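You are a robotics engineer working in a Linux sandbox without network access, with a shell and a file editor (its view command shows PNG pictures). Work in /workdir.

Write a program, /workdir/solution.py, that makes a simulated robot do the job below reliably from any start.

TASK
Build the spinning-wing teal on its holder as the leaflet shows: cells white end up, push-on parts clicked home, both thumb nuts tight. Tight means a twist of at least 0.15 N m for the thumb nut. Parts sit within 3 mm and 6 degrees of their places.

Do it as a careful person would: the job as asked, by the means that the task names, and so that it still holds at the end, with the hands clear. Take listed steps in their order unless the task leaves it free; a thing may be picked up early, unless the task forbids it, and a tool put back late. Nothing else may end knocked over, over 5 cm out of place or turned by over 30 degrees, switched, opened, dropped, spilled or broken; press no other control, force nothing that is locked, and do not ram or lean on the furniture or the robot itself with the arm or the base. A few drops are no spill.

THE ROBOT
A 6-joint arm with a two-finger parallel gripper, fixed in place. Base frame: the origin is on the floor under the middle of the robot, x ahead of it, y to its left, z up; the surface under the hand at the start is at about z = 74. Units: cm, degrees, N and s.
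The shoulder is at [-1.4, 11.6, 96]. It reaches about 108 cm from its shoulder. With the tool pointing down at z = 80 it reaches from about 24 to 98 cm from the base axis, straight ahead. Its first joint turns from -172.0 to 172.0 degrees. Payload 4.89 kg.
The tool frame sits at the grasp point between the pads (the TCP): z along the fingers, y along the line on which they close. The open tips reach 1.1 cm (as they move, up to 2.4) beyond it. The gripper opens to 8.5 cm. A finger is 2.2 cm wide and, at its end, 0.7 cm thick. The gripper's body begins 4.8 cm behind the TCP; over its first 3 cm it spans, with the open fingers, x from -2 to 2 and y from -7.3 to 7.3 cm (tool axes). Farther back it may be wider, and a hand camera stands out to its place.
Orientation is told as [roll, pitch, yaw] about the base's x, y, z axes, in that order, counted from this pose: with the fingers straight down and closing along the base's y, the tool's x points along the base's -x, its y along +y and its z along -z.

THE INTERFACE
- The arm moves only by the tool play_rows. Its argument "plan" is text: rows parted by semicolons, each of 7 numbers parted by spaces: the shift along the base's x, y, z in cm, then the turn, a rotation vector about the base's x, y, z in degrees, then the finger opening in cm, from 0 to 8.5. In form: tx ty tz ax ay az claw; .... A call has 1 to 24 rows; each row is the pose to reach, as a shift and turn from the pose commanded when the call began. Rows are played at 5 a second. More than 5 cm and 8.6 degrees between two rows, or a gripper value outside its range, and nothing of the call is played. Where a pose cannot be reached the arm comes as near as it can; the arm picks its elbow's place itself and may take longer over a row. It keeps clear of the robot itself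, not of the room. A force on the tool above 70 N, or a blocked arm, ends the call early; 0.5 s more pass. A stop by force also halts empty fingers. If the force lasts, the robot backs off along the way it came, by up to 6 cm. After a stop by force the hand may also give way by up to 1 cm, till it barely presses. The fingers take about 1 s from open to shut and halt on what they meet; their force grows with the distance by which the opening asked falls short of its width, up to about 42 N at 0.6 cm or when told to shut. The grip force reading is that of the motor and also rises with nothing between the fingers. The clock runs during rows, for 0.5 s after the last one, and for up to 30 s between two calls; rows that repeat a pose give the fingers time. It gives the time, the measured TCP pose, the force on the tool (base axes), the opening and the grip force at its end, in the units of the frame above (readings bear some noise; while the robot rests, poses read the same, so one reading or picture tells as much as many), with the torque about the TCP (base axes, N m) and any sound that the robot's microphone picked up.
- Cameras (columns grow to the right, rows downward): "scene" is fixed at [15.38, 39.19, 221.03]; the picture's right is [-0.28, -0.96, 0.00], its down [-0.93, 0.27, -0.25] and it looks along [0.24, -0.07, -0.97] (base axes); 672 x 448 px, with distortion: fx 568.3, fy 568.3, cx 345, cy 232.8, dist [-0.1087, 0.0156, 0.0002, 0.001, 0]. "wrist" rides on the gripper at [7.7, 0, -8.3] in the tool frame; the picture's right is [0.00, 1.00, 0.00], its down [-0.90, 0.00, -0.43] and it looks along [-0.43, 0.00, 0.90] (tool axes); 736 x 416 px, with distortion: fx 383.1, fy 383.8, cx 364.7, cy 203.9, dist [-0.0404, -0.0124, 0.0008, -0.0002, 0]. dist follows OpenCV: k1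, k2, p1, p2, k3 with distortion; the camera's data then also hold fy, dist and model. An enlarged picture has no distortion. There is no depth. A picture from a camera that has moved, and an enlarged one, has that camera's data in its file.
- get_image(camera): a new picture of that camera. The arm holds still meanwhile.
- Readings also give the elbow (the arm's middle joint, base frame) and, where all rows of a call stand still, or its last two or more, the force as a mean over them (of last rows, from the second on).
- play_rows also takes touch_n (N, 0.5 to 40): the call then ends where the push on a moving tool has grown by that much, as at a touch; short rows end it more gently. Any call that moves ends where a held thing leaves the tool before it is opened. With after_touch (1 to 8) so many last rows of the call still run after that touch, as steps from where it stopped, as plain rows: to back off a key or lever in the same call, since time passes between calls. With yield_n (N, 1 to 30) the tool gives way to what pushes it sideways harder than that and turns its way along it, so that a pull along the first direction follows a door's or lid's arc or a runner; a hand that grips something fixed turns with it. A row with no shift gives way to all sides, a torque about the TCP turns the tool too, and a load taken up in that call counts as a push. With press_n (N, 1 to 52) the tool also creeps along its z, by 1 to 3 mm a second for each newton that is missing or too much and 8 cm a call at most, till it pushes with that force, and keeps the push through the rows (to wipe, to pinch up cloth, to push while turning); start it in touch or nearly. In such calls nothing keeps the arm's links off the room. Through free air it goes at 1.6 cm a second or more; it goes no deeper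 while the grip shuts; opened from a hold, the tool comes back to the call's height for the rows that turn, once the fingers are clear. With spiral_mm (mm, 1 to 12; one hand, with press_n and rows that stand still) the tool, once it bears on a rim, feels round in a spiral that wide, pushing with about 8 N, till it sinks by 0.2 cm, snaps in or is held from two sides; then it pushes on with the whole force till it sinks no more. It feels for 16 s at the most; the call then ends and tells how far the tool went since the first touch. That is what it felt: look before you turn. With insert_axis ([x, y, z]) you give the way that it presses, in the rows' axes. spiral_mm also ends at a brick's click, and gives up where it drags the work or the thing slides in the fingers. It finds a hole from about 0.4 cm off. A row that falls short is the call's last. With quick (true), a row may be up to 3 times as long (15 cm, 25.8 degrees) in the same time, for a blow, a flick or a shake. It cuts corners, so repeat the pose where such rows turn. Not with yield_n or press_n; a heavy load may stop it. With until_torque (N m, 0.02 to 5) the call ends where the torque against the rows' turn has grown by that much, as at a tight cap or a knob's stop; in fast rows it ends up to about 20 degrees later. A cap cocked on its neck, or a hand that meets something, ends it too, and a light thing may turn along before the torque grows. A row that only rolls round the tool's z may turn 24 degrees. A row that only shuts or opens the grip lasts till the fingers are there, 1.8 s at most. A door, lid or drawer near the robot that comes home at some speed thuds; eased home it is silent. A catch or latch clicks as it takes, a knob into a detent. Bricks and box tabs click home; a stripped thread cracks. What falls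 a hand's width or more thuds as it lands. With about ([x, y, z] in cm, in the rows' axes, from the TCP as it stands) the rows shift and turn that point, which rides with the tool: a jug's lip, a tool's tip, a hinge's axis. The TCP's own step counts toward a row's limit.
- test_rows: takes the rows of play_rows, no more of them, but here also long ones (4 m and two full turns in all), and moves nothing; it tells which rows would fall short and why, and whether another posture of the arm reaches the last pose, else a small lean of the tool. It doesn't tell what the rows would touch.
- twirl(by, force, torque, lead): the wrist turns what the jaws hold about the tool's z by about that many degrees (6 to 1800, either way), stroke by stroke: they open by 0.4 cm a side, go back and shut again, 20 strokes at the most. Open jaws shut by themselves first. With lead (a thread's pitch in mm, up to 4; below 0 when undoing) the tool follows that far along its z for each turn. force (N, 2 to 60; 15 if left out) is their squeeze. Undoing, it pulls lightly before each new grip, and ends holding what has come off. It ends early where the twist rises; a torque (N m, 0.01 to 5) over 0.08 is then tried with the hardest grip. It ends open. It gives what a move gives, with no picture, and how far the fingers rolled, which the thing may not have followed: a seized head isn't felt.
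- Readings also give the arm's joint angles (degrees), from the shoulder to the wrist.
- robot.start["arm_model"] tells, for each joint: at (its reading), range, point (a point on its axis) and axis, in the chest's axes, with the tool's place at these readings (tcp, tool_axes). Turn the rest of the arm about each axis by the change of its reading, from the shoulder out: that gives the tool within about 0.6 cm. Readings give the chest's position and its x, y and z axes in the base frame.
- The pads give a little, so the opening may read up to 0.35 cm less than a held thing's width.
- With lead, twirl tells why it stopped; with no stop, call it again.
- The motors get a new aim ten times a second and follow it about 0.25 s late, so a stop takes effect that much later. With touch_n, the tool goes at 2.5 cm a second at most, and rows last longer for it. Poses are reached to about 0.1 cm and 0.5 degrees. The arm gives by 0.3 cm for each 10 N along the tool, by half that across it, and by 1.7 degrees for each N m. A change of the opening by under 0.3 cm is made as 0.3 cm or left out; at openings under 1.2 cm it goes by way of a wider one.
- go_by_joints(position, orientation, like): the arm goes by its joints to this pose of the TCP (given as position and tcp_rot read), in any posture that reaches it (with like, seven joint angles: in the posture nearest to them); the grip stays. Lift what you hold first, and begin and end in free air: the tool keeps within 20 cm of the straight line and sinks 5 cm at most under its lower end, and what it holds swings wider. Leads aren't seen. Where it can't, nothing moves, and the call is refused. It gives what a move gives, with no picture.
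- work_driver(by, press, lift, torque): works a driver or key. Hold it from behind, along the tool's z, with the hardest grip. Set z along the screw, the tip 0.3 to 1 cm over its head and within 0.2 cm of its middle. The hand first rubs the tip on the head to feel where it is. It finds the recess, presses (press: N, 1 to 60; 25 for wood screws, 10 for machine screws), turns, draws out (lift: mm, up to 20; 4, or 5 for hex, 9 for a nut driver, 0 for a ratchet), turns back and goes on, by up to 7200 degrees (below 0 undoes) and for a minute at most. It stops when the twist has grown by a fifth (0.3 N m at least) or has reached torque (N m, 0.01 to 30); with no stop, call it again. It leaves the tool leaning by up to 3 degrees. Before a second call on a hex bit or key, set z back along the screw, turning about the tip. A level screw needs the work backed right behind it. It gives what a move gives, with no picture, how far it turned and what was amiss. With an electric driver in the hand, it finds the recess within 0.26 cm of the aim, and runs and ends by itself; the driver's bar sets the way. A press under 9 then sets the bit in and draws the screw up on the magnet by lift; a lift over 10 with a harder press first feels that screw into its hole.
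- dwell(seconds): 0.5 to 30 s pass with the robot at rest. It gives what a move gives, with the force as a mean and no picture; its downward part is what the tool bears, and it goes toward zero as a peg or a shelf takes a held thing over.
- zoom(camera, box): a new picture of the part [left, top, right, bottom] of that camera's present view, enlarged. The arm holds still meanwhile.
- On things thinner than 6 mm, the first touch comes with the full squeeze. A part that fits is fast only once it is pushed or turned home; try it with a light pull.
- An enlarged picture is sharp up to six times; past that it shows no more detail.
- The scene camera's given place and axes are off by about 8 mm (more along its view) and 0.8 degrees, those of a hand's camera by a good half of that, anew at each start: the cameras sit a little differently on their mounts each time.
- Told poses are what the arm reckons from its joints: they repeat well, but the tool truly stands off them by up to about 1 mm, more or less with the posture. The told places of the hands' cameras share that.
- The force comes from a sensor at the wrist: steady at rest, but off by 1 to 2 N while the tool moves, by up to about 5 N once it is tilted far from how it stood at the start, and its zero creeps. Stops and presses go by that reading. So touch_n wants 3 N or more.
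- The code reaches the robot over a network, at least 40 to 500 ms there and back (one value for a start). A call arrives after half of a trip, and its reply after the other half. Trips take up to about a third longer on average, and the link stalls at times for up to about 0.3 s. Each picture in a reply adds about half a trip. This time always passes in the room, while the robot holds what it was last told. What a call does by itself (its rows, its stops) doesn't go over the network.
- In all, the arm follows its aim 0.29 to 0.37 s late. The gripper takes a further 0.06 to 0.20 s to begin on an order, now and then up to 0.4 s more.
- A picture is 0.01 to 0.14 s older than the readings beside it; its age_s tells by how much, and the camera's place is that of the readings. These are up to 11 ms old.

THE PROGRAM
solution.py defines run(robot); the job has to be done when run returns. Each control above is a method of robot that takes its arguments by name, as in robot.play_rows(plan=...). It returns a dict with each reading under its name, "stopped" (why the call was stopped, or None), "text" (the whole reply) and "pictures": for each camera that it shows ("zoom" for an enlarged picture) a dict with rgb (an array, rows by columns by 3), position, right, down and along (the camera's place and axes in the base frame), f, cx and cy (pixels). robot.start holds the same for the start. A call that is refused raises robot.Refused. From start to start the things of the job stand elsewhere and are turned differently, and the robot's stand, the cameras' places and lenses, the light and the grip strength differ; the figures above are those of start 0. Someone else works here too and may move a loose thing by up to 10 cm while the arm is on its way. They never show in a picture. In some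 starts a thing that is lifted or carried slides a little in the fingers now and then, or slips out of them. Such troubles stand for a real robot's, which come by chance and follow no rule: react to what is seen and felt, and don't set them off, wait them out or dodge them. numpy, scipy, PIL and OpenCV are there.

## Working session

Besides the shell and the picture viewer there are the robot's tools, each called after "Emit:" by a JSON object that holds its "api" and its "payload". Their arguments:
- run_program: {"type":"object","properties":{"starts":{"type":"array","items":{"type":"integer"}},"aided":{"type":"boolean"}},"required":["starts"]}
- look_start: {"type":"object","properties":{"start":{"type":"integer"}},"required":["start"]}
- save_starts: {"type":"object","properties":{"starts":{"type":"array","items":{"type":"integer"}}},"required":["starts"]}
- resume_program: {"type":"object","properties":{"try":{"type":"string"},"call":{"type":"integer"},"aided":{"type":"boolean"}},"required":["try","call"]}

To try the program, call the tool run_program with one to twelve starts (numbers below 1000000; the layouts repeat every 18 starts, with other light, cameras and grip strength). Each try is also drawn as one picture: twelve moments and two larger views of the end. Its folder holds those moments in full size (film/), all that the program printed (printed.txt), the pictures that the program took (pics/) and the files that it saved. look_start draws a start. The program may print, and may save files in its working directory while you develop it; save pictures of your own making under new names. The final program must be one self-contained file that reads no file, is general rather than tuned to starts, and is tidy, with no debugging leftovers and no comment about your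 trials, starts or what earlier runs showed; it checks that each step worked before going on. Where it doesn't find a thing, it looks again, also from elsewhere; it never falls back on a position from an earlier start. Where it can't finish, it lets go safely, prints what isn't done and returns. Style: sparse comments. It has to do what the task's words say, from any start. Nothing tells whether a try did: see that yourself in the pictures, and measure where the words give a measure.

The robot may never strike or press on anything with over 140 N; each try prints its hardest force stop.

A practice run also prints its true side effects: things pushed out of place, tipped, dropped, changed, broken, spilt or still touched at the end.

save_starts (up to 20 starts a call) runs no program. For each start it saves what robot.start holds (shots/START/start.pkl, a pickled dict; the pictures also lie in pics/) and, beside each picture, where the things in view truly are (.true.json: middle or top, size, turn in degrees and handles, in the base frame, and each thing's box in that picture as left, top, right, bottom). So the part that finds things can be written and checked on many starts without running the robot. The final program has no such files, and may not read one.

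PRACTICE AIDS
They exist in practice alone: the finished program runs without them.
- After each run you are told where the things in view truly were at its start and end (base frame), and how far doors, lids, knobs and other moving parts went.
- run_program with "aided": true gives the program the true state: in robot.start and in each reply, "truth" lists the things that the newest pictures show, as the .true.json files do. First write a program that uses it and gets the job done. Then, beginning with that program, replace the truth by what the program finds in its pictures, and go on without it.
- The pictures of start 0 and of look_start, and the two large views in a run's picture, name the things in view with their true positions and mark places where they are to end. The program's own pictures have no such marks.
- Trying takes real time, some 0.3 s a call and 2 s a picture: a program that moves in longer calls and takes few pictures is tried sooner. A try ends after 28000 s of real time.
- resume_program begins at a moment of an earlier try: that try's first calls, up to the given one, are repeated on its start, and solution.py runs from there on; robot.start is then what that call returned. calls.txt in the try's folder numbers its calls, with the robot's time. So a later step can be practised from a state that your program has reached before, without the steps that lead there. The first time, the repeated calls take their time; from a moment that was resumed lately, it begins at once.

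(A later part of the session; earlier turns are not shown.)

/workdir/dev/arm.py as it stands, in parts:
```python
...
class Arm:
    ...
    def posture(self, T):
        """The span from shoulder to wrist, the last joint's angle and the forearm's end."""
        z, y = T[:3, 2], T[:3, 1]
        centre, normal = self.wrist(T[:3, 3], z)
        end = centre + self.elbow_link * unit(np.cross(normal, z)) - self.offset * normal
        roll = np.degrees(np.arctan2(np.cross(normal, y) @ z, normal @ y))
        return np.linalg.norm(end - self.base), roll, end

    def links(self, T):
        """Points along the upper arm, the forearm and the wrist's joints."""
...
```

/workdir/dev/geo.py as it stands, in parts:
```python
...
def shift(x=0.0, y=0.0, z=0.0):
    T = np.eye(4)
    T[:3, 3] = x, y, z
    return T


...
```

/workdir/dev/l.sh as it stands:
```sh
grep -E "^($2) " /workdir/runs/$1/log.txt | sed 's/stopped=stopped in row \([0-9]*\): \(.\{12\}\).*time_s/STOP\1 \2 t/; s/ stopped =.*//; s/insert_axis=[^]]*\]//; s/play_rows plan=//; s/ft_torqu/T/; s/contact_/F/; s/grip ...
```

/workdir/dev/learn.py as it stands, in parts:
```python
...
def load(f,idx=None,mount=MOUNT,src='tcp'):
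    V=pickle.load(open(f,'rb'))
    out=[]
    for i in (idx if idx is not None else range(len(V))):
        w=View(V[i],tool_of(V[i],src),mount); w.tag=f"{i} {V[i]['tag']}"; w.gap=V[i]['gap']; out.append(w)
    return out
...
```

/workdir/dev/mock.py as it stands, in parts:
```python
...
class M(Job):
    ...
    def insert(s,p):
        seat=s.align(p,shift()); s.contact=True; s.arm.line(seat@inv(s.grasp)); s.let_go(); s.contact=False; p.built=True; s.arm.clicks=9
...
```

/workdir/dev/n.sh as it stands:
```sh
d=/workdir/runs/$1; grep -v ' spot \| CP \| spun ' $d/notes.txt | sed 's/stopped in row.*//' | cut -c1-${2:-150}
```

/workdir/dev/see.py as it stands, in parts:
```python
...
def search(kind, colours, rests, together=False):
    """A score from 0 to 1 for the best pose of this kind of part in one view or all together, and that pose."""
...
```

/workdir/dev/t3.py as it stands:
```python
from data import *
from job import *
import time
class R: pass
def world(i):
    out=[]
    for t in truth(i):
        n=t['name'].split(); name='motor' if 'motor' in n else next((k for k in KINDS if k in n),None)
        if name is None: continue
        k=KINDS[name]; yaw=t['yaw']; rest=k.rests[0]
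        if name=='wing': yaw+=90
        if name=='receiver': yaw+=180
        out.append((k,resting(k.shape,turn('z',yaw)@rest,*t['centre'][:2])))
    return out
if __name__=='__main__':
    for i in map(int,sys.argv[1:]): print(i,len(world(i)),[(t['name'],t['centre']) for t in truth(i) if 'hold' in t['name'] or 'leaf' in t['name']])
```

Emit:
{"api": "run_program", "payload": {"starts": [24,49,30,33,25,26,27,29,32,52,35,18]}}

```text
start 24: the program ran to its end; ended at 1303 s after 607 calls; force stops 0; side effects: none; picture: runs/030_start24/film.png
truly, at the start (base frame, cm): battery cell middle [57.6, 14.0, 75.6], turned 23.0 degrees; battery cell middle [60.1, 56.3, 75.6], turned -78.0 degrees; teal tail middle [50.8, 13.2, 74.4], turned 113.0 degrees; back shell middle [68.6, 42.1, 77.2], turned -180.0 degrees; belly shell middle [56.1, 25.5, 78.5], turned 179.0 degrees; wing motor middle [60.3, 0.2, 76.2], turned -117.0 degrees; battery bridge middle [52.0, 53.4, 74.5], turned 17.0 degrees; remote receiver middle [45.8, -8.5, 74.6], turned 125.0 degrees; thumb nut middle [76.3, 51.5, 74.7], turned 112.0 degrees; thumb nut middle [45.3, 42.6, 74.7], turned 28.0 degrees; teal head middle [75.5, 7.7, 75.7], turned -142.0 degrees; decoy wing middle [54.3, -24.0, 76.0], turned 0.0 degrees; decoy wing middle [65.3, -24.0, 76.0], turned 0.0 degrees
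truly, at the end (base frame, cm): teal tail middle [77.1, 9.1, 81.5], turned 179.0 degrees; back shell middle [64.9, 9.0, 85.2], turned -180.0 degrees; belly shell middle [64.6, 9.0, 82.5], turned -180.0 degrees; thumb nut middle [74.6, 9.1, 85.2], turned 40.0 degrees; thumb nut middle [58.0, 9.0, 86.4], turned -27.0 degrees; teal head middle [52.1, 8.9, 86.4], turned -179.0 degrees; decoy wing middle [63.2, 23.1, 82.0], turned -180.0 degrees; decoy wing middle [63.2, -5.0, 82.0], turned 0.0 degrees; leaflet middle [92.3, 12.5, 87.3], turned -89.0 degrees
All parts are in place.

start 49: the program ran to its end; ended at 953 s after 466 calls; force stops 0; side effects: none; picture: runs/030_start49/film.png
truly, at the start (base frame, cm): battery cell middle [33.7, 14.8, 75.6], turned -140.0 degrees; battery cell middle [37.0, 54.6, 75.6], turned 66.0 degrees; teal tail middle [56.9, -7.5, 74.4], turned -17.0 degrees; back shell middle [51.3, 39.0, 77.2], turned -180.0 degrees; belly shell middle [44.1, 25.0, 78.5], turned 7.0 degrees; wing motor middle [42.9, -6.6, 76.2], turned -119.0 degrees; battery bridge middle [48.5, 55.4, 74.5], turned -171.0 degrees; remote receiver middle [31.9, -11.5, 74.6], turned -104.0 degrees; thumb nut middle [70.4, 36.7, 74.7], turned -22.0 degrees; thumb nut middle [43.8, 47.7, 74.7], turned 105.0 degrees; teal head middle [37.9, 7.0, 75.7], turned 56.0 degrees; decoy wing middle [40.0, -21.8, 76.0], turned 2.0 degrees; decoy wing middle [50.3, -24.0, 76.0], turned 0.0 degrees
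truly, at the end (base frame, cm): teal tail middle [62.0, 8.9, 81.5], turned 180.0 degrees; back shell middle [49.9, 9.0, 85.2], turned 180.0 degrees; belly shell middle [49.6, 9.0, 82.5], turned 180.0 degrees; thumb nut middle [59.6, 9.0, 85.2], turned -77.0 degrees; thumb nut middle [43.0, 9.0, 86.4], turned 33.0 degrees; teal head middle [37.1, 9.0, 86.4], turned 179.0 degrees; decoy wing middle [48.2, -5.0, 82.1], turned 0.0 degrees; decoy wing middle [48.2, 23.1, 82.1], turned 180.0 degrees; leaflet middle [74.6, 2.2, 87.3], turned -97.0 degrees
Not done: a push-on part was not heard to click home
All parts are in place.

start 30: the program ran to its end; ended at 1106 s after 554 calls; force stops 0; side effects: none; picture: runs/030_start30/film.png
truly, at the start (base frame, cm): battery cell middle [35.4, 7.1, 75.6], turned 75.0 degrees; battery cell middle [56.7, 59.4, 75.6], turned -61.0 degrees; teal tail middle [47.2, 2.7, 74.4], turned 91.0 degrees; back shell middle [56.2, 47.2, 77.2], turned 174.0 degrees; belly shell middle [50.6, 30.0, 78.5], turned -180.0 degrees; wing motor middle [45.8, 14.1, 76.2], turned -106.0 degrees; battery bridge middle [35.5, 42.6, 74.5], turned -25.0 degrees; remote receiver middle [57.2, 2.9, 74.6], turned -179.0 degrees; thumb nut middle [38.3, 59.1, 74.7], turned -75.0 degrees; thumb nut middle [66.0, 62.5, 74.7], turned 87.0 degrees; teal head middle [77.3, -15.6, 75.7], turned -166.0 degrees; decoy wing middle [45.6, -19.2, 76.0], turned 4.0 degrees; decoy wing middle [55.3, -19.0, 76.0], turned 0.0 degrees; leaflet middle [82.9, 13.3, 87.3], turned -79.0 degrees
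truly, at the end (base frame, cm): teal tail middle [67.0, 14.0, 81.5], turned 180.0 degrees; back shell middle [54.9, 14.0, 85.2], turned -180.0 degrees; belly shell middle [54.6, 14.0, 82.5], turned -180.0 degrees; thumb nut middle [48.0, 14.0, 86.4], turned -122.0 degrees; thumb nut middle [64.6, 14.0, 85.2], turned 45.0 degrees; teal head middle [42.0, 13.9, 86.4], turned -180.0 degrees; decoy wing middle [53.2, 0.0, 82.0], turned 0.0 degrees; decoy wing middle [53.2, 28.1, 82.0], turned 180.0 degrees; leaflet middle [82.9, 13.3, 87.3], turned -79.0 degrees
All parts are in place.

start 33: the program ran to its end; ended at 1092 s after 448 calls; force stops 0; side effects: none; picture: runs/030_start33/film.png
truly, at the start (base frame, cm): battery cell middle [33.2, 39.6, 75.6], turned -34.0 degrees; battery cell middle [46.7, 55.7, 75.6], turned -124.0 degrees; teal tail middle [65.6, 1.7, 74.4], turned 122.0 degrees; back shell middle [52.2, 43.4, 77.2], turned -178.0 degrees; belly shell middle [39.3, 21.5, 78.5], turned 61.0 degrees; wing motor middle [55.8, 0.1, 76.2], turned -167.0 degrees; battery bridge middle [63.9, 56.3, 74.5], turned -21.0 degrees; remote receiver middle [66.0, 20.1, 74.6], turned 145.0 degrees; thumb nut middle [40.7, 54.7, 74.7], turned 37.0 degrees; thumb nut middle [41.1, 60.8, 74.7], turned 34.0 degrees; teal head middle [63.8, 28.5, 75.7], turned 28.0 degrees; decoy wing middle [39.6, -17.8, 76.0], turned 0.0 degrees; decoy wing middle [50.4, -17.9, 76.0], turned -2.0 degrees
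truly, at the end (base frame, cm): teal tail middle [62.1, 14.0, 81.5], turned 180.0 degrees; back shell middle [49.9, 13.9, 85.2], turned 180.0 degrees; belly shell middle [49.6, 14.0, 82.5], turned 180.0 degrees; thumb nut middle [43.0, 14.0, 86.4], turned -35.0 degrees; thumb nut middle [59.6, 14.0, 85.2], turned -38.0 degrees; teal head middle [37.0, 13.9, 86.4], turned 180.0 degrees; decoy wing middle [48.2, -0.1, 82.0], turned 0.0 degrees; decoy wing middle [48.2, 28.1, 82.0], turned 180.0 degrees; leaflet middle [81.7, 14.0, 87.3], turned -90.0 degrees
All parts are in place.

start 25: the program ran to its end; ended at 1049 s after 458 calls; force stops 0; side effects: none; picture: runs/030_start25/film.png
truly, at the start (base frame, cm): battery cell middle [50.7, 31.6, 75.6], turned -60.0 degrees; battery cell middle [67.2, 54.5, 75.6], turned -168.0 degrees; teal tail middle [53.7, 6.0, 74.4], turned -29.0 degrees; back shell middle [61.0, 42.5, 77.2], turned 176.0 degrees; belly shell middle [69.0, 23.8, 78.5], turned -173.0 degrees; wing motor middle [65.9, 0.1, 76.2], turned 101.0 degrees; battery bridge middle [47.3, 67.8, 74.5], turned -106.0 degrees; remote receiver middle [44.6, 2.9, 74.6], turned -11.0 degrees; thumb nut middle [67.9, 60.9, 74.7], turned 69.0 degrees; thumb nut middle [53.9, 52.1, 74.7], turned -32.0 degrees; teal head middle [78.2, -7.2, 75.7], turned -51.0 degrees; decoy wing middle [54.3, -19.0, 76.0], turned 0.0 degrees; decoy wing middle [65.1, -17.7, 76.0], turned -4.0 degrees
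truly, at the end (base frame, cm): teal tail middle [77.0, 14.0, 81.5], turned 180.0 degrees; back shell middle [64.9, 14.0, 85.2], turned 180.0 degrees; belly shell middle [64.6, 14.0, 82.5], turned 180.0 degrees; thumb nut middle [74.6, 14.0, 85.2], turned 4.0 degrees; thumb nut middle [58.0, 14.0, 86.4], turned -96.0 degrees; teal head middle [52.1, 14.1, 86.4], turned 179.0 degrees; decoy wing middle [63.2, 28.1, 82.0], turned 180.0 degrees; decoy wing middle [63.1, 0.0, 82.0], turned 0.0 degrees; leaflet middle [96.1, 21.6, 87.3], turned -91.0 degrees
All parts are in place.

start 26: the program ran to its end; ended at 1095 s after 543 calls; force stops 0; side effects: none; picture: runs/030_start26/film.png
truly, at the start (base frame, cm): battery cell middle [35.4, 8.5, 75.6], turned 52.0 degrees; battery cell middle [38.2, 62.3, 75.6], turned -15.0 degrees; teal tail middle [65.0, 20.3, 74.4], turned -162.0 degrees; back shell middle [53.4, 49.9, 77.2], turned -178.0 degrees; belly shell middle [47.5, 32.3, 78.5], turned -171.0 degrees; wing motor middle [60.6, 9.6, 76.2], turned -27.0 degrees; battery bridge middle [35.3, 50.6, 74.5], turned 159.0 degrees; remote receiver middle [65.8, 30.9, 74.6], turned 84.0 degrees; thumb nut middle [36.9, 69.0, 74.7], turned 122.0 degrees; thumb nut middle [59.5, 65.6, 74.7], turned 168.0 degrees; teal head middle [60.3, -2.8, 75.7], turned 13.0 degrees; decoy wing middle [39.0, -12.8, 76.0], turned 0.0 degrees; decoy wing middle [49.5, -11.6, 76.0], turned -1.0 degrees; leaflet middle [82.6, 20.6, 87.3], turned -92.0 degrees
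truly, at the end (base frame, cm): teal tail middle [62.0, 18.9, 81.5], turned 180.0 degrees; back shell middle [49.8, 18.9, 85.2], turned 179.0 degrees; belly shell middle [49.6, 19.0, 82.5], turned 180.0 degrees; thumb nut middle [59.6, 19.0, 85.2], turned 28.0 degrees; thumb nut middle [43.0, 19.0, 86.4], turned 98.0 degrees; teal head middle [37.0, 19.0, 86.4], turned 180.0 degrees; decoy wing middle [48.2, 4.9, 82.0], turned 0.0 degrees; decoy wing middle [48.2, 33.1, 82.0], turned 180.0 degrees; leaflet middle [82.6, 20.6, 87.3], turned -92.0 degrees
All parts are in place.

start 27: the program ran to its end; ended at 1077 s after 492 calls; force stops 0; side effects: none; picture: runs/030_start27/film.png
truly, at the start (base frame, cm): battery cell middle [42.9, 11.5, 75.6], turned -148.0 degrees; battery cell middle [58.9, 73.5, 75.6], turned 177.0 degrees; teal tail middle [39.6, -14.7, 74.4], turned -49.0 degrees; back shell middle [61.3, 49.0, 77.2], turned -180.0 degrees; belly shell middle [54.6, 34.9, 78.5], turned 174.0 degrees; wing motor middle [55.8, 4.3, 76.2], turned -48.0 degrees; battery bridge middle [50.5, 64.6, 74.5], turned -94.0 degrees; remote receiver middle [64.7, 10.8, 74.6], turned 26.0 degrees; thumb nut middle [62.8, 68.2, 74.7], turned -125.0 degrees; thumb nut middle [80.0, 55.7, 74.7], turned -54.0 degrees; teal head middle [75.0, 34.3, 75.7], turned -19.0 degrees; decoy wing middle [49.5, -11.9, 76.0], turned -5.0 degrees; decoy wing middle [60.3, -14.0, 76.0], turned 0.0 degrees
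truly, at the end (base frame, cm): teal tail middle [72.0, 19.1, 81.5], turned -180.0 degrees; back shell middle [59.9, 19.0, 85.2], turned -180.0 degrees; belly shell middle [59.6, 19.0, 82.5], turned -180.0 degrees; thumb nut middle [53.0, 19.0, 86.4], turned 162.0 degrees; thumb nut middle [69.6, 19.0, 85.2], turned -98.0 degrees; teal head middle [47.1, 18.9, 86.4], turned -180.0 degrees; decoy wing middle [58.2, 5.0, 82.0], turned 0.0 degrees; decoy wing middle [58.2, 33.1, 82.0], turned 180.0 degrees; leaflet middle [91.6, 22.8, 87.3], turned -90.0 degrees
All parts are in place.

start 29: the program ran to its end; ended at 997 s after 472 calls; force stops 0; side effects: none; picture: runs/030_start29/film.png
truly, at the start (base frame, cm): battery cell middle [47.3, 43.9, 75.6], turned -21.0 degrees; battery cell middle [43.3, 67.9, 75.6], turned 151.0 degrees; teal tail middle [55.5, 8.0, 74.4], turned -27.0 degrees; back shell middle [65.0, 56.5, 77.2], turned 180.0 degrees; belly shell middle [60.1, 34.5, 78.5], turned 2.0 degrees; wing motor middle [54.6, 18.4, 76.2], turned 102.0 degrees; battery bridge middle [62.0, 73.9, 74.5], turned -158.0 degrees; remote receiver middle [65.6, 13.2, 74.6], turned -49.0 degrees; thumb nut middle [44.7, 58.8, 74.7], turned 173.0 degrees; thumb nut middle [54.2, 67.0, 74.7], turned -110.0 degrees; teal head middle [76.7, 2.5, 75.7], turned 153.0 degrees; decoy wing middle [54.0, -7.5, 76.0], turned -3.0 degrees; decoy wing middle [65.3, -9.0, 76.0], turned 0.0 degrees
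truly, at the end (base frame, cm): teal tail middle [77.0, 24.0, 81.5], turned 179.0 degrees; back shell middle [64.9, 24.0, 85.2], turned 180.0 degrees; belly shell middle [64.6, 24.0, 82.5], turned 180.0 degrees; thumb nut middle [58.0, 24.0, 86.4], turned 98.0 degrees; thumb nut middle [74.6, 24.0, 85.2], turned 180.0 degrees; teal head middle [52.0, 24.0, 86.4], turned 180.0 degrees; decoy wing middle [63.2, 38.1, 82.0], turned 180.0 degrees; decoy wing middle [63.2, 9.9, 82.0], turned 0.0 degrees; leaflet middle [92.6, 32.1, 87.3], turned -91.0 degrees
All parts are in place.

start 32: the program ran to its end; ended at 936 s after 457 calls; force stops 0; side effects: none; picture: runs/030_start32/film.png
truly, at the start (base frame, cm): battery cell middle [47.3, 49.9, 75.6], turned 158.0 degrees; battery cell middle [41.8, 58.5, 75.6], turned -106.0 degrees; teal tail middle [74.1, 14.6, 74.4], turned 80.0 degrees; back shell middle [65.1, 59.8, 77.2], turned -171.0 degrees; belly shell middle [49.7, 30.7, 78.5], turned 49.0 degrees; wing motor middle [40.2, -0.1, 76.2], turned -8.0 degrees; battery bridge middle [43.9, 64.9, 74.5], turned -76.0 degrees; remote receiver middle [59.3, 10.5, 74.6], turned 54.0 degrees; thumb nut middle [64.6, 73.0, 74.7], turned -49.0 degrees; thumb nut middle [36.0, 59.2, 74.7], turned -20.0 degrees; teal head middle [72.9, 2.3, 75.7], turned -170.0 degrees; decoy wing middle [50.5, -7.4, 76.0], turned 2.0 degrees; decoy wing middle [60.3, -9.0, 76.0], turned 0.0 degrees
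truly, at the end (base frame, cm): teal tail middle [72.0, 24.0, 81.5], turned 179.0 degrees; back shell middle [59.9, 24.0, 85.2], turned -180.0 degrees; belly shell middle [59.6, 24.0, 82.5], turned -180.0 degrees; thumb nut middle [69.6, 24.0, 85.2], turned -123.0 degrees; thumb nut middle [53.0, 24.0, 86.4], turned -90.0 degrees; teal head middle [47.1, 23.9, 86.4], turned 179.0 degrees; decoy wing middle [58.3, 9.9, 82.0], turned 0.0 degrees; decoy wing middle [58.1, 38.1, 82.0], turned -180.0 degrees; leaflet middle [92.3, 18.9, 87.3], turned -92.0 degrees
All parts are in place.

start 52: the program ran to its end; ended at 1117 s after 482 calls; force stops 0; side effects: none; picture: runs/030_start52/film.png
truly, at the start (base frame, cm): battery cell middle [32.5, 46.6, 75.6], turned 71.0 degrees; battery cell middle [33.3, 53.6, 75.6], turned -173.0 degrees; teal tail middle [60.7, 10.0, 74.4], turned 83.0 degrees; back shell middle [52.7, 53.6, 77.2], turned -180.0 degrees; belly shell middle [57.4, 39.7, 78.5], turned 180.0 degrees; wing motor middle [35.3, 37.1, 76.2], turned 97.0 degrees; battery bridge middle [29.7, 67.8, 74.5], turned 157.0 degrees; remote receiver middle [66.2, -0.4, 74.6], turned -178.0 degrees; thumb nut middle [30.2, 60.3, 74.7], turned -158.0 degrees; thumb nut middle [60.7, 68.8, 74.7], turned 147.0 degrees; teal head middle [67.6, 27.6, 75.7], turned -178.0 degrees; decoy wing middle [39.3, -9.0, 76.0], turned 0.0 degrees; decoy wing middle [49.8, -9.4, 76.0], turned 0.0 degrees
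truly, at the end (base frame, cm): teal tail middle [62.0, 23.9, 81.5], turned 179.0 degrees; back shell middle [49.9, 23.9, 85.2], turned 179.0 degrees; belly shell middle [49.6, 24.0, 82.5], turned 180.0 degrees; thumb nut middle [43.0, 24.1, 86.4], turned 108.0 degrees; thumb nut middle [59.6, 23.9, 85.2], turned 74.0 degrees; teal head middle [37.0, 24.0, 86.4], turned 179.0 degrees; decoy wing middle [48.0, 10.0, 82.0], turned -1.0 degrees; decoy wing middle [48.4, 38.1, 82.0], turned 179.0 degrees; leaflet middle [83.0, 29.1, 87.3], turned -89.0 degrees
All parts are in place.

start 35: the program ran to its end; ended at 1175 s after 577 calls; force stops 0; side effects: none; picture: runs/030_start35/film.png
truly, at the start (base frame, cm): battery cell middle [38.3, 38.3, 75.6], turned -21.0 degrees; battery cell middle [42.3, 55.3, 75.6], turned -100.0 degrees; teal tail middle [49.8, 8.4, 74.4], turned 34.0 degrees; back shell middle [54.7, 60.7, 77.2], turned 81.0 degrees; belly shell middle [62.8, 34.9, 78.5], turned -12.0 degrees; wing motor middle [44.0, 0.5, 76.2], turned -92.0 degrees; battery bridge middle [41.1, 64.7, 74.5], turned 112.0 degrees; remote receiver middle [60.7, 10.5, 74.6], turned 36.0 degrees; thumb nut middle [41.9, 46.7, 74.7], turned -40.0 degrees; thumb nut middle [82.0, 57.6, 74.7], turned -130.0 degrees; teal head middle [68.9, 9.5, 75.7], turned -82.0 degrees; decoy wing middle [49.3, -14.0, 76.0], turned 0.0 degrees; decoy wing middle [60.5, -13.0, 76.0], turned -6.0 degrees; leaflet middle [90.7, 11.7, 87.3], turned -93.0 degrees
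truly, at the end (base frame, cm): teal tail middle [72.0, 19.0, 81.5], turned -179.0 degrees; back shell middle [59.8, 19.1, 85.2], turned -180.0 degrees; belly shell middle [59.6, 19.0, 82.5], turned -180.0 degrees; thumb nut middle [53.0, 19.0, 86.4], turned -104.0 degrees; thumb nut middle [69.6, 19.1, 85.2], turned 146.0 degrees; teal head middle [47.0, 19.0, 86.4], turned 180.0 degrees; decoy wing middle [58.2, 33.1, 82.1], turned 180.0 degrees; decoy wing middle [58.2, 5.0, 82.1], turned 0.0 degrees
Not done: a push-on part was not heard to click home
All parts are in place.

start 18: the program ran to its end; ended at 976 s after 466 calls; force stops 0; side effects: none; picture: runs/030_start18/film.png
truly, at the start (base frame, cm): battery cell middle [47.8, 23.0, 75.6], turned -154.0 degrees; battery cell middle [43.1, 47.4, 75.6], turned -53.0 degrees; teal tail middle [74.8, 35.1, 74.4], turned -8.0 degrees; back shell middle [73.6, 50.7, 77.2], turned 172.0 degrees; belly shell middle [55.8, 34.7, 78.5], turned -178.0 degrees; wing motor middle [74.5, 23.7, 76.2], turned -14.0 degrees; battery bridge middle [71.2, 62.7, 74.5], turned -67.0 degrees; remote receiver middle [69.7, 2.3, 74.6], turned -139.0 degrees; thumb nut middle [47.7, 58.5, 74.7], turned 144.0 degrees; thumb nut middle [44.7, 64.1, 74.7], turned -7.0 degrees; teal head middle [56.7, 4.8, 75.7], turned 74.0 degrees; decoy wing middle [49.3, -14.0, 76.0], turned 0.0 degrees; decoy wing middle [60.3, -14.0, 76.0], turned 0.0 degrees
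truly, at the end (base frame, cm): teal tail middle [72.0, 18.9, 81.5], turned 179.0 degrees; back shell middle [59.8, 18.9, 85.2], turned 179.0 degrees; belly shell middle [59.6, 19.0, 82.5], turned 180.0 degrees; thumb nut middle [53.0, 19.1, 86.4], turned 70.0 degrees; thumb nut middle [69.6, 18.9, 85.2], turned -80.0 degrees; teal head middle [47.0, 19.0, 86.4], turned 179.0 degrees; decoy wing middle [58.1, 5.0, 82.0], turned 0.0 degrees; decoy wing middle [58.3, 33.1, 82.0], turned 180.0 degrees; leaflet middle [92.7, 18.1, 87.3], turned -92.0 degrees
All parts are in place.
```

```bash
cd /workdir; for s in 49 35; do echo == $s; grep -a 'heard=' runs/030_start$s/log.txt | sed 's/ play_rows plan=/ /; s/->.*heard=/ heard=/' | cut -c1-110; sh dev/n.sh 030_start$s 120 | grep -a ' push \| press \| firm \| spiral \|SLIP\|clicks\|STOP'; done
```

```text
== 49
64 11 rows last 0 -0 -1.19 -0 0 -0 2.7 touch_n=24  heard=snap stopped =the force on the tool changed by as muc
83 11 rows last 0 -0 -1.19 0 0 0 2 touch_n=24  heard=snap stopped =the force on the tool changed by as much as
117 16 rows last 0 -0 -1.69 0 -0 -0 2 touch_n=14  heard=snap stopped =the force on the tool changed by as much
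157 11 rows last 0 -0 -1.18 0 -0 0 5.39 touch_n=24  heard=snap stopped =the force on the tool changed by as mu
409 14 rows last -0 -0 -1.55 0 -0 -0 2.55 touch_n=24  heard=snap stopped =the force on the tool changed by as 
424 11 rows last 0.01 -2.3 0.02 -0.01 0.04 0.05 0.8 touch_n=5  heard=snap stopped =the force on the tool chang
439 6 rows last 0 1.1 -0 0 -0 -0 0.8 touch_n=6  heard=snap, pop stopped =the force on the tool changed by as m
447 12 rows last -0 -3.17 0 0.1 -0 0.1 0.8  heard=pop
451 11 rows last 0.04 2.29 0.03 0.32 0.23 0.01 0.8 touch_n=5  heard=snap stopped =the force on the tool change
28 STOPPED <35.90 25.48 87.69|2.9 154.8 41.2> None
64 push 24 <0.02 0.03 -0.03|0.4 0.1 -0.1> [-0.10 -1.10 -1.90] snap
83 push 24 <0.02 0.00 -0.00|0.1 -0.1 -0.2> [-2.60 1.80 -1.00] snap
117 firm <-0.00 0.01 -0.04|-0.0 0.0 -0.3> [-2.10 -1.80 -1.10] snap
157 push 24 <-0.03 0.00 -0.05|-0.0 0.2 0.0> [-0.80 -0.90 1.20] snap
196 press <-0.05 -0.05 0.02|-0.1 -0.2 0.3> [-0.70 -1.00 0.50] None
408 firm <0.05 0.04 0.49|-0.1 -0.1 -0.2> [0.10 -0.40 1.60] None
409 push 24 <0.04 -0.03 0.05|-0.3 0.1 -0.1> [-0.10 -0.60 1.10] snap
439 push 6 <0.02 -0.03 -0.00|0.1 0.2 -0.1> [-1.60 0.30 -1.10] snap, pop
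441 push 9 <0.15 -0.04 0.07|0.1 0.7 -0.0> [-1.80 -8.70 0.30] None
443 push 12 <0.17 -0.04 0.17|0.1 1.6 -0.0> [-1.40 -1.50 -0.60] None
445 push 16 <0.17 -0.04 0.14|0.1 1.9 -0.1> [-1.30 -1.40 -2.30] None
459 press <-0.05 -0.01 -0.17|0.0 0.2 -0.2> [-1.30 -0.30 2.10] None
464 press <-0.03 0.03 0.20|-0.2 -0.3 0.4> [-0.60 0.10 3.50] None
465 clicks 6 7
== 35
71 11 rows last -0 -0 -1.16 0 0 0 2.7 touch_n=24  heard=snap stopped =the force on the tool changed by as much
86 24 rows last 14.19 17.72 5.75 -0.27 0.03 -87.62 2  heard=thud stopped =the held thing left the tool; the co
109 11 rows last -0 -0 -1.18 0 -0 0 2 touch_n=24  heard=snap stopped =the force on the tool changed by as much
124 11 rows last -0 -0 -1.18 0 0 0 2 touch_n=24  heard=snap stopped =the force on the tool changed by as much 
161 23 rows last 24.34 -45.64 9.14 -0.27 0.02 -111.53 5.39  heard=thud stopped =the held thing left the tool; 
180 11 rows last -0 -0 -1.18 0 -0 0 5.39 touch_n=24  heard=snap
232 24 rows last 5.92 -38.26 12.31 -0.03 0.12 90.23 1.42  heard=thud stopped =the held thing left the tool; th
517 15 rows last -0 -0 -1.6 0 0 0 2.55 touch_n=24  heard=snap stopped =the force on the tool changed by as muc
532 11 rows last 0.04 -2.29 0.05 -0.3 -0.18 0.17 0.8 touch_n=5  heard=snap stopped =the force on the tool chan
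546 11 rows last 0.03 2.3 0.05 0.1 -0.35 -0.24 0.8 touch_n=5  heard=snap, pop stopped =the force on the tool c
555 12 rows last 0.01 -3.12 -0.01 0.1 0.1 -0 0.8  heard=pop
561 3 rows last 0 0 0 0 -0 0 0.8 press_n=6 spiral_mm=4 insert_axis=[-0.0023186632771720096, 0.9999955371326354
71 push 24 <-0.04 0.00 -0.03|-0.1 0.2 0.1> [-1.60 -2.30 1.40] snap
86 SLIPPED wing motor <47.64 4.32 93.21|-102.2 147.9 0.3> 
109 push 24 <0.00 -0.04 0.00|-0.0 0.1 -0.3> [0.30 -1.30 -1.00] snap
124 push 24 <-0.02 0.00 -0.02|0.1 0.1 -0.1> [-1.10 -0.20 2.00] snap
161 SLIPPED battery bridge <63.42 30.28 86.47|40.3 -175.3 0.4> 
179 firm <-0.02 0.03 0.12|-0.1 0.3 0.0> [0.30 -0.50 1.90] None
180 push 24 <-0.05 0.00 -0.11|-0.1 0.5 0.0> [-4.60 -1.10 23.50] snap
218 press <0.03 0.02 -0.02|0.1 -0.3 0.1> [0.60 -0.40 1.50] None
232 SLIPPED back shell <58.55 50.95 94.75|-110.8 -141.1 -0.1> 
516 firm <-0.01 -0.14 0.54|-0.1 0.0 0.2> [-0.10 -0.10 1.50] None
517 push 24 <-0.01 -0.11 0.16|-0.2 0.0 0.2> [-0.10 -1.00 1.00] snap
547 push 6 <0.10 -0.04 0.04|-0.2 0.3 -0.0> [0.40 -5.30 0.40] None
549 push 9 <0.12 -0.02 0.12|-0.2 0.8 0.1> [0.40 -1.70 0.00] None
551 push 12 <0.12 -0.02 0.15|-0.2 1.1 0.1> [0.10 -2.70 -1.10] None
553 push 16 <0.12 -0.04 0.16|-0.3 1.1 0.1> [0.30 -2.60 0.70] None
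560 firm <-1.60 -0.05 -0.09|-0.2 0.4 -0.0> [0.50 -2.50 -0.50] None
561 spiral <-0.11 0.01 0.13|-0.3 0.2 -0.0> [0.20 -2.50 0.20] snap 
570 press <-0.04 0.02 -0.20|0.2 -0.0 -0.3> [-0.20 -0.50 3.10] None
575 press <-0.15 0.04 0.17|0.1 0.2 0.2> [0.60 -0.70 1.60] None
576 clicks 6 7
```

```bash
cd /workdir; for r in runs/030_*; do echo "$r $(grep -ac SLIPPED $r/notes.txt) slips $(grep -ac STOPPED $r/notes.txt) stops; $(grep -a 'CP right wing held' $r/notes.txt | head -1)"; sed -n '/CP right wing held/,$p' $r/notes.txt | grep -a 'touch\|push\|firm\|spiral' | cut -c1-90 | head -3; done; sh dev/l.sh 030_start49 '2[5-9]'; sh dev/n.sh 030_start49 | head -5
```

```text
runs/030_start18 0 slips 0 stops; 441 == CP right wing held
446 touch <0.02 0.02 -0.05|0.1 0.1 0.0> [-0.70 0.80 -0.20] snap
460 touch <-0.52 -0.02 -0.09|0.3 -0.1 -0.1> [-2.00 0.30 1.30] None
461 push 6 <0.01 0.00 -0.07|0.2 -0.1 -0.0> [-1.30 3.20 1.80] snap
runs/030_start24 2 slips 0 stops; 548 == CP right wing held
553 touch <0.11 -0.10 -0.09|-0.1 -0.1 -0.1> [-0.30 2.90 0.10] snap
600 touch <-1.29 -0.10 0.01|-0.2 -0.1 0.0> [-0.40 -0.40 0.20] None
601 firm <-1.29 -0.10 0.02|-0.2 0.2 -0.1> [-0.80 -0.30 0.20] None
runs/030_start25 1 slips 0 stops; 435 == CP right wing held
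440 touch <-0.01 0.01 0.00|-0.1 -0.1 -0.1> [0.80 -2.20 -1.40] snap
454 touch <0.08 0.04 -0.02|-0.1 0.0 0.1> [-0.60 -1.30 -0.40] snap
runs/030_start26 2 slips 1 stops; 520 == CP right wing held
525 touch <0.00 -0.01 -0.00|0.3 0.1 0.0> [0.50 1.00 -0.10] snap
539 touch <0.00 -0.01 -0.02|0.1 -0.1 0.1> [-1.10 3.50 0.80] snap
runs/030_start27 0 slips 0 stops; 469 == CP right wing held
474 touch <-0.01 -0.01 -0.02|-0.0 0.2 -0.1> [0.70 1.40 -0.70] snap
488 touch <0.05 -0.04 -0.00|0.3 -0.2 0.1> [0.10 0.30 -0.50] snap
runs/030_start29 0 slips 0 stops; 449 == CP right wing held
454 touch <-0.01 0.01 -0.03|0.3 0.0 -0.1> [0.40 0.60 -0.50] snap
468 touch <0.05 -0.04 0.01|0.2 -0.1 0.1> [-0.80 -0.30 0.30] snap
runs/030_start30 2 slips 0 stops; 528 == CP right wing held
533 touch <-0.23 -0.05 -0.02|-0.1 0.0 -0.2> [0.80 0.60 -1.30] None
534 push 6 <-0.07 -0.00 -0.03|-0.0 -0.1 -0.2> [1.50 1.40 0.20] snap
549 touch <-1.14 -0.05 -0.02|0.1 -0.1 0.0> [0.40 0.60 -1.00] None
runs/030_start32 1 slips 0 stops; 434 == CP right wing held
439 touch <-0.01 -0.01 -0.03|-0.1 -0.1 0.0> [-2.20 -2.50 0.00] snap
453 touch <0.03 -0.03 -0.02|-0.1 -0.0 0.1> [-0.40 -1.50 1.10] snap
runs/030_start33 0 slips 0 stops; 424 == CP right wing held
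429 touch <0.07 0.00 -0.02|0.2 0.1 -0.1> [2.70 0.50 -0.70] snap
443 touch <-1.25 0.04 0.05|0.0 -0.2 -0.1> [0.30 0.80 -0.40] None
444 firm <0.01 -0.02 -0.01|0.0 -0.1 -0.1> [1.50 1.90 -2.20] snap
runs/030_start35 3 slips 0 stops; 527 == CP right wing held
532 touch <-0.04 0.07 -0.01|0.2 -0.0 -0.1> [0.50 1.20 -0.50] snap
546 touch <-0.03 -0.05 0.00|-0.3 0.0 -0.1> [1.10 1.20 -1.00] snap, pop
547 push 6 <0.10 -0.04 0.04|-0.2 0.3 -0.0> [0.40 -5.30 0.40] None
runs/030_start49 0 slips 1 stops; 419 == CP right wing held
424 touch <0.00 0.00 -0.01|-0.0 0.1 -0.1> [-0.50 0.60 -1.10] snap
438 touch <-0.76 -0.02 0.03|0.1 0.1 -0.1> [-0.60 0.30 -0.80] None
439 push 6 <0.02 -0.03 -0.00|0.1 0.2 -0.1> [-1.60 0.30 -1.10] snap, pop
runs/030_start52 0 slips 0 stops; 455 == CP right wing held
460 touch <-0.81 0.03 -0.02|-0.0 -0.0 0.1> [-0.20 0.20 -0.30] None
461 push 6 <-0.39 -0.03 -0.05|-0.0 -0.0 0.1> [0.40 0.00 -0.30] None
463 push 9 <0.26 0.03 0.09|0.2 0.6 0.1> [2.90 5.30 2.10] snap
25 9: -1.94 1.44 -3.19 -0 -0 0 8.49 touch_n=6 -> t=73.5 p=[38.48 6.57 76.24] r=[2.8 36.9 -32.0] F=[-0.7 0.8 0.2] T=[-0.15 -0.11 0.04] g=8.52 
26 3: 0 0 0 0 0 -0 6.95 -> t=75.3 p=[38.5 6.56 76.28] r=[2.8 36.9 -32.0] F=[-0.5 0.7 0.4] mean for=[-0.43 0.57 0.42] T=[-0.15 -0.09 0.05] g=7.75 
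27 3: 0 0 2 0 0 -0 6.95 -> t=76.6 p=[38.49 6.57 78.26] r=[2.8 36.9 -32.0] F=[-0.9 1.2 -0.9] T=[-0.16 -0.08 0.04] g=7.75 
28 24: -9.06 29.13 9.45 -4.79 -94.58 47.53 6.95 -> t=80.7 p=[35.9 25.48 87.69] r=[31.0 -18.5 -7.3] F=[0.9 -1.9 -2.0] T=[0.36 0.02 0.17] g=7.75  out of r=row 17 (row 17: the arm would meet the robot's body; short by 0.8 cm and 4.0 
29 6: 0 0 5 0 -0 -0 6.95 -> t=82.7 p=[35.84 25.5 92.74] r=[30.9 -18.5 -7.3] F=[0.2 -1.2 -2.3] T=[0.29 -0.07 0.08] g=7.75 
21 calib [0.84 0.90] <-0.10 -0.32 0.25|0.2 0.2 0.1> <51.83 9.01 74.07|0.0 -0.1 -180.0>
21 clear head
23 locate head 0.95 <0.06 -0.11 -0.06|-0.3 -0.4 0.8> #1
26 pick head 0.00 <0.02 0.02 -0.00|-0.1 -0.1 -0.0> [-0.50 0.70 0.40]
28 STOPPED <35.90 25.48 87.69|2.9 154.8 41.2> None
```

```bash
cd /workdir; python3 - <<'E'
import pickle
t=pickle.load(open('runs/030_start49/texts.pkl','rb')); print(t[28][:900].replace('\n',' | '))
E
grep -a STOPPED runs/030_start26/notes.txt; n=$(grep -a STOPPED runs/030_start26/notes.txt | cut -d' ' -f1); python3 -c "
import pickle
t=pickle.load(open('runs/030_start26/texts.pkl','rb')); print(t[$n][:900].replace('\n',' | '))"; sh dev/n.sh 030_start26 110 | grep -a -B3 -A3 STOPPED; grep -aH 'out of r' runs/0{28,29,30}*/log.txt | cut -d: -f1 | uniq -c;  for r in runs/030_*; do grep -a -B1 SLIPPED $r/notes.txt | cut -c1-70 | paste - - - | cut -c1-150; done
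```

```text
time_s: 80.7 | position: [35.9, 25.48, 87.69] | tcp_rot: [31.0, -18.5, -7.3] | contact_force: [0.9, -1.9, -2.0] | ft_torque: [0.36, 0.02, 0.17] | finger_gap: 7.75 | grip_force: 25.0 | joint angles: [1.5, -7.0, 0.0, 159.5, 175.6, 62.2, 9.5] | elbow: [0.81, 0.61, 138.2] | out of reach, approached as far as the arm can: row 17 (row 17: the arm would meet the robot's body; short by 0.8 cm and 4.0 degrees) | joints allow a turn about the tool's z of: [160.0, -180.0] | chest position: [0.02, 0.01, 96.01] | chest axes: [[1.0, 0.0, -0.0001], [0.0, 1.0, 0.0], [0.0001, 0.0, 1.0]]
192 STOPPED <46.37 0.93 82.06|32.8 122.5 -17.1> None
time_s: 397.1 | position: [46.37, 0.93, 82.06] | tcp_rot: [-0.4, -54.1, -29.8] | contact_force: [3.0, 0.3, -0.5] | ft_torque: [-0.02, 0.21, -0.24] | finger_gap: 1.6 | grip_force: 26.3 | joint angles: [-6.6, 48.3, 0.0, 155.6, 255.6, 109.0, 14.2] | elbow: [37.6, -2.9, 124.2] | out of reach, approached as far as the arm can: row 7 (row 7: the arm would meet the robot's body; short by 2.6 cm and 0.0 degrees) | joints allow a turn about the tool's z of: [160.0, -190.0] | chest position: [0.0, -0.01, 95.99] | chest axes: [[1.0, 0.0, 0.0], [0.0, 1.0, 0.0], [0.0, 0.0, 1.0]]
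183 inspect rear cell 0.77 <44.73 0.59 74.90|-89.8 53.2 89.8> #41
186 locate rear cell 0.82 <-0.01 0.00 0.04|0.2 0.0 -0.0> #42
189 pick rear cell -0.05 <-0.00 0.04 -0.04|0.1 -0.1 -0.3> [1.40 0.70 -0.30]
192 STOPPED <46.37 0.93 82.06|32.8 122.5 -17.1> None
195 held rear cell 0.93 <0.10 0.00 0.01|0.1 0.0 -0.1> free 0.94 <0.06 0.00 0.05|0.1 -0.1 -0.1> #43
197 down rear cell <0.05 0.01 0.06|0.2 -0.1 -0.0> [0.90 1.90 -0.80]
203 inspect rear cell 0.75 <60.04 -12.14 74.06|0.0 0.0 170.4> #44
      1 runs/028_start3/log.txt
      1 runs/030_start26/log.txt
      5 runs/030_start49/log.txt
42 pick rear cell 0.00 <-0.07 0.03 0.01|-0.1 0.3 -0.2> [0.30 0.00 1.00	44 SLIPPED rear cell <50.14 0.01 85.19|23.9 -178.3 -0.4> stopped in ro	--
563 == CP left wing held	564 SLIPPED left wing <64.46 -6.45 82.98|127.1 -126.9 0.8> stopped in 	
139 == CP battery bridge held	140 SLIPPED battery bridge <54.68 59.84 84.69|-91.7 154.7 0.7> stopped	
144 == CP rear cell held	145 SLIPPED rear cell <42.68 11.63 90.37|-8.0 -179.7 0.3> stopped in r	--
157 pick rear cell 0.00 <-0.03 -0.10 0.04|-0.1 -0.0 -0.0> [2.20 -0.80 	159 SLIPPED rear cell <45.64 2.44 82.52|159.5 21.3 -66.4> stopped in r	
44 == CP belly shell held	45 SLIPPED belly shell <50.94 25.74 85.62|0.0 -179.8 0.3> stopped in r	--
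243 == CP front thumb nut held	244 SLIPPED front thumb nut <48.06 39.13 86.88|40.9 -175.2 0.0> stoppe	
28 == CP belly shell held	29 SLIPPED belly shell <53.49 29.16 85.59|-119.7 -134.4 -0.2> stopped 	
85 == CP wing motor held	86 SLIPPED wing motor <47.64 4.32 93.21|-102.2 147.9 0.3> stopped in r	--
160 == CP battery bridge held	161 SLIPPED battery bridge <63.42 30.28 86.47|40.3 -175.3 0.4> stopped	--
231 == CP back shell held	232 SLIPPED back shell <58.55 50.95 94.75|-110.8 -141.1 -0.1> stopped 	
```

```bash
cd /workdir; cat > /tmp/a.py <<'E'
import sys,glob,re; sys.path.insert(0,'/workdir/dev')
from mock import *
j=M(15); arm=j.arm
def gap(T):
    L=arm.links(T); a,b=L[0],L[9]
    centre=L[-1]; P=np.vstack([L[26:],centre-3*T[:3,2]])
    t=np.clip((P-a)@(b-a)/((b-a)@(b-a)),0,1); d=np.linalg.norm(P-a-t[:,None]*(b-a),axis=1)
    return d.min().round(1),int(d.argmin()),round(arm.posture(T)[0],1)
out=[]
for f in glob.glob('/workdir/runs/0[23]*/log.txt'):
    if not re.search('02[89]|030',f): continue
    for l in open(f):
        m=re.search(r'position=(\[.*?\]) tcp_rot=(\[.*?\])',l)
        if m and 'play_rows' in l:
            p,r=eval(m.group(1)),eval(m.group(2))
            if p[0]>55: continue
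            T=shift(*p); T[:3,:3]=Rotation.from_euler('xyz',r,degrees=True).as_matrix()@DOWN[:3,:3]
            g=gap(T); out.append((*g,'OUT '+l.split('out of r=')[1][:70] if 'out of r' in l else '',f[14:26],l.split()[0],p,r))
for o in sorted(out)[:14]: print(*o)
print()
for o in sorted(out)[14:]:
    if o[3]: print(*o)
E
python3 /tmp/a.py
```

```text
11.2 5 18.1 OUT row 3 (row 3: the arm would meet the robot's body; short by 0.6 cm and 030_start49/ 35 [28.09, 38.14, 81.44] [0.1, -54.1, 44.7]
11.7 5 17.6 OUT row 7 (row 7: the arm would meet the robot's body; short by 2.6 cm and 030_start26/ 192 [46.37, 0.93, 82.06] [-0.4, -54.1, -29.8]
12.5 5 17.6  030_start30/ 119 [47.5, -1.4, 81.67] [0.2, -51.1, -30.2]
13.1 5 16.0  030_start26/ 193 [46.36, 0.89, 87.06] [-0.4, -54.0, -29.7]
13.2 5 20.6 OUT row 12 (row 12: the arm would meet the robot's body; short by 0.7 cm a 030_start49/ 30 [29.52, 39.55, 80.0] [0.1, -54.1, 44.8]
13.3 5 20.6  030_start49/ 34 [29.54, 39.54, 80.02] [0.1, -54.1, 44.7]
13.3 5 20.6 OUT row 1 (row 1: the arm would meet the robot's body; short by 0.7 cm and 030_start49/ 32 [29.54, 39.54, 80.02] [0.1, -54.1, 44.7]
13.3 5 20.6 OUT row 3 (row 3: the arm would meet the robot's body; short by 0.3 cm and 030_start49/ 33 [29.54, 39.54, 80.02] [0.1, -54.1, 44.7]
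13.7 0 14.9 OUT row 17 (row 17: the arm would meet the robot's body; short by 0.8 cm a 030_start49/ 28 [35.9, 25.48, 87.69] [31.0, -18.5, -7.3]
14.1 5 17.1  029_start3/l 75 [41.96, 19.94, 80.67] [0.3, -44.2, 1.5]
14.6 0 15.8  030_start25/ 77 [41.97, 3.22, 82.05] [0.4, -44.7, -41.8]
14.7 5 21.4  030_start30/ 114 [50.84, -3.28, 80.44] [-0.2, -53.8, -29.8]
14.9 5 16.8  030_start26/ 191 [45.77, 1.42, 85.2] [-32.4, -41.1, 9.9]
15.1 0 16.4  029_start5/l 80 [34.86, -14.36, 82.3] [0.1, -46.2, -90.1]

16.6 5 28.7 OUT row 3 (row 3: joint 4 at its end (1 is at the shoulder); short by 0.7  028_start3/l 132 [45.54, 29.0, 79.16] [-4.7, -69.5, 18.9]
```

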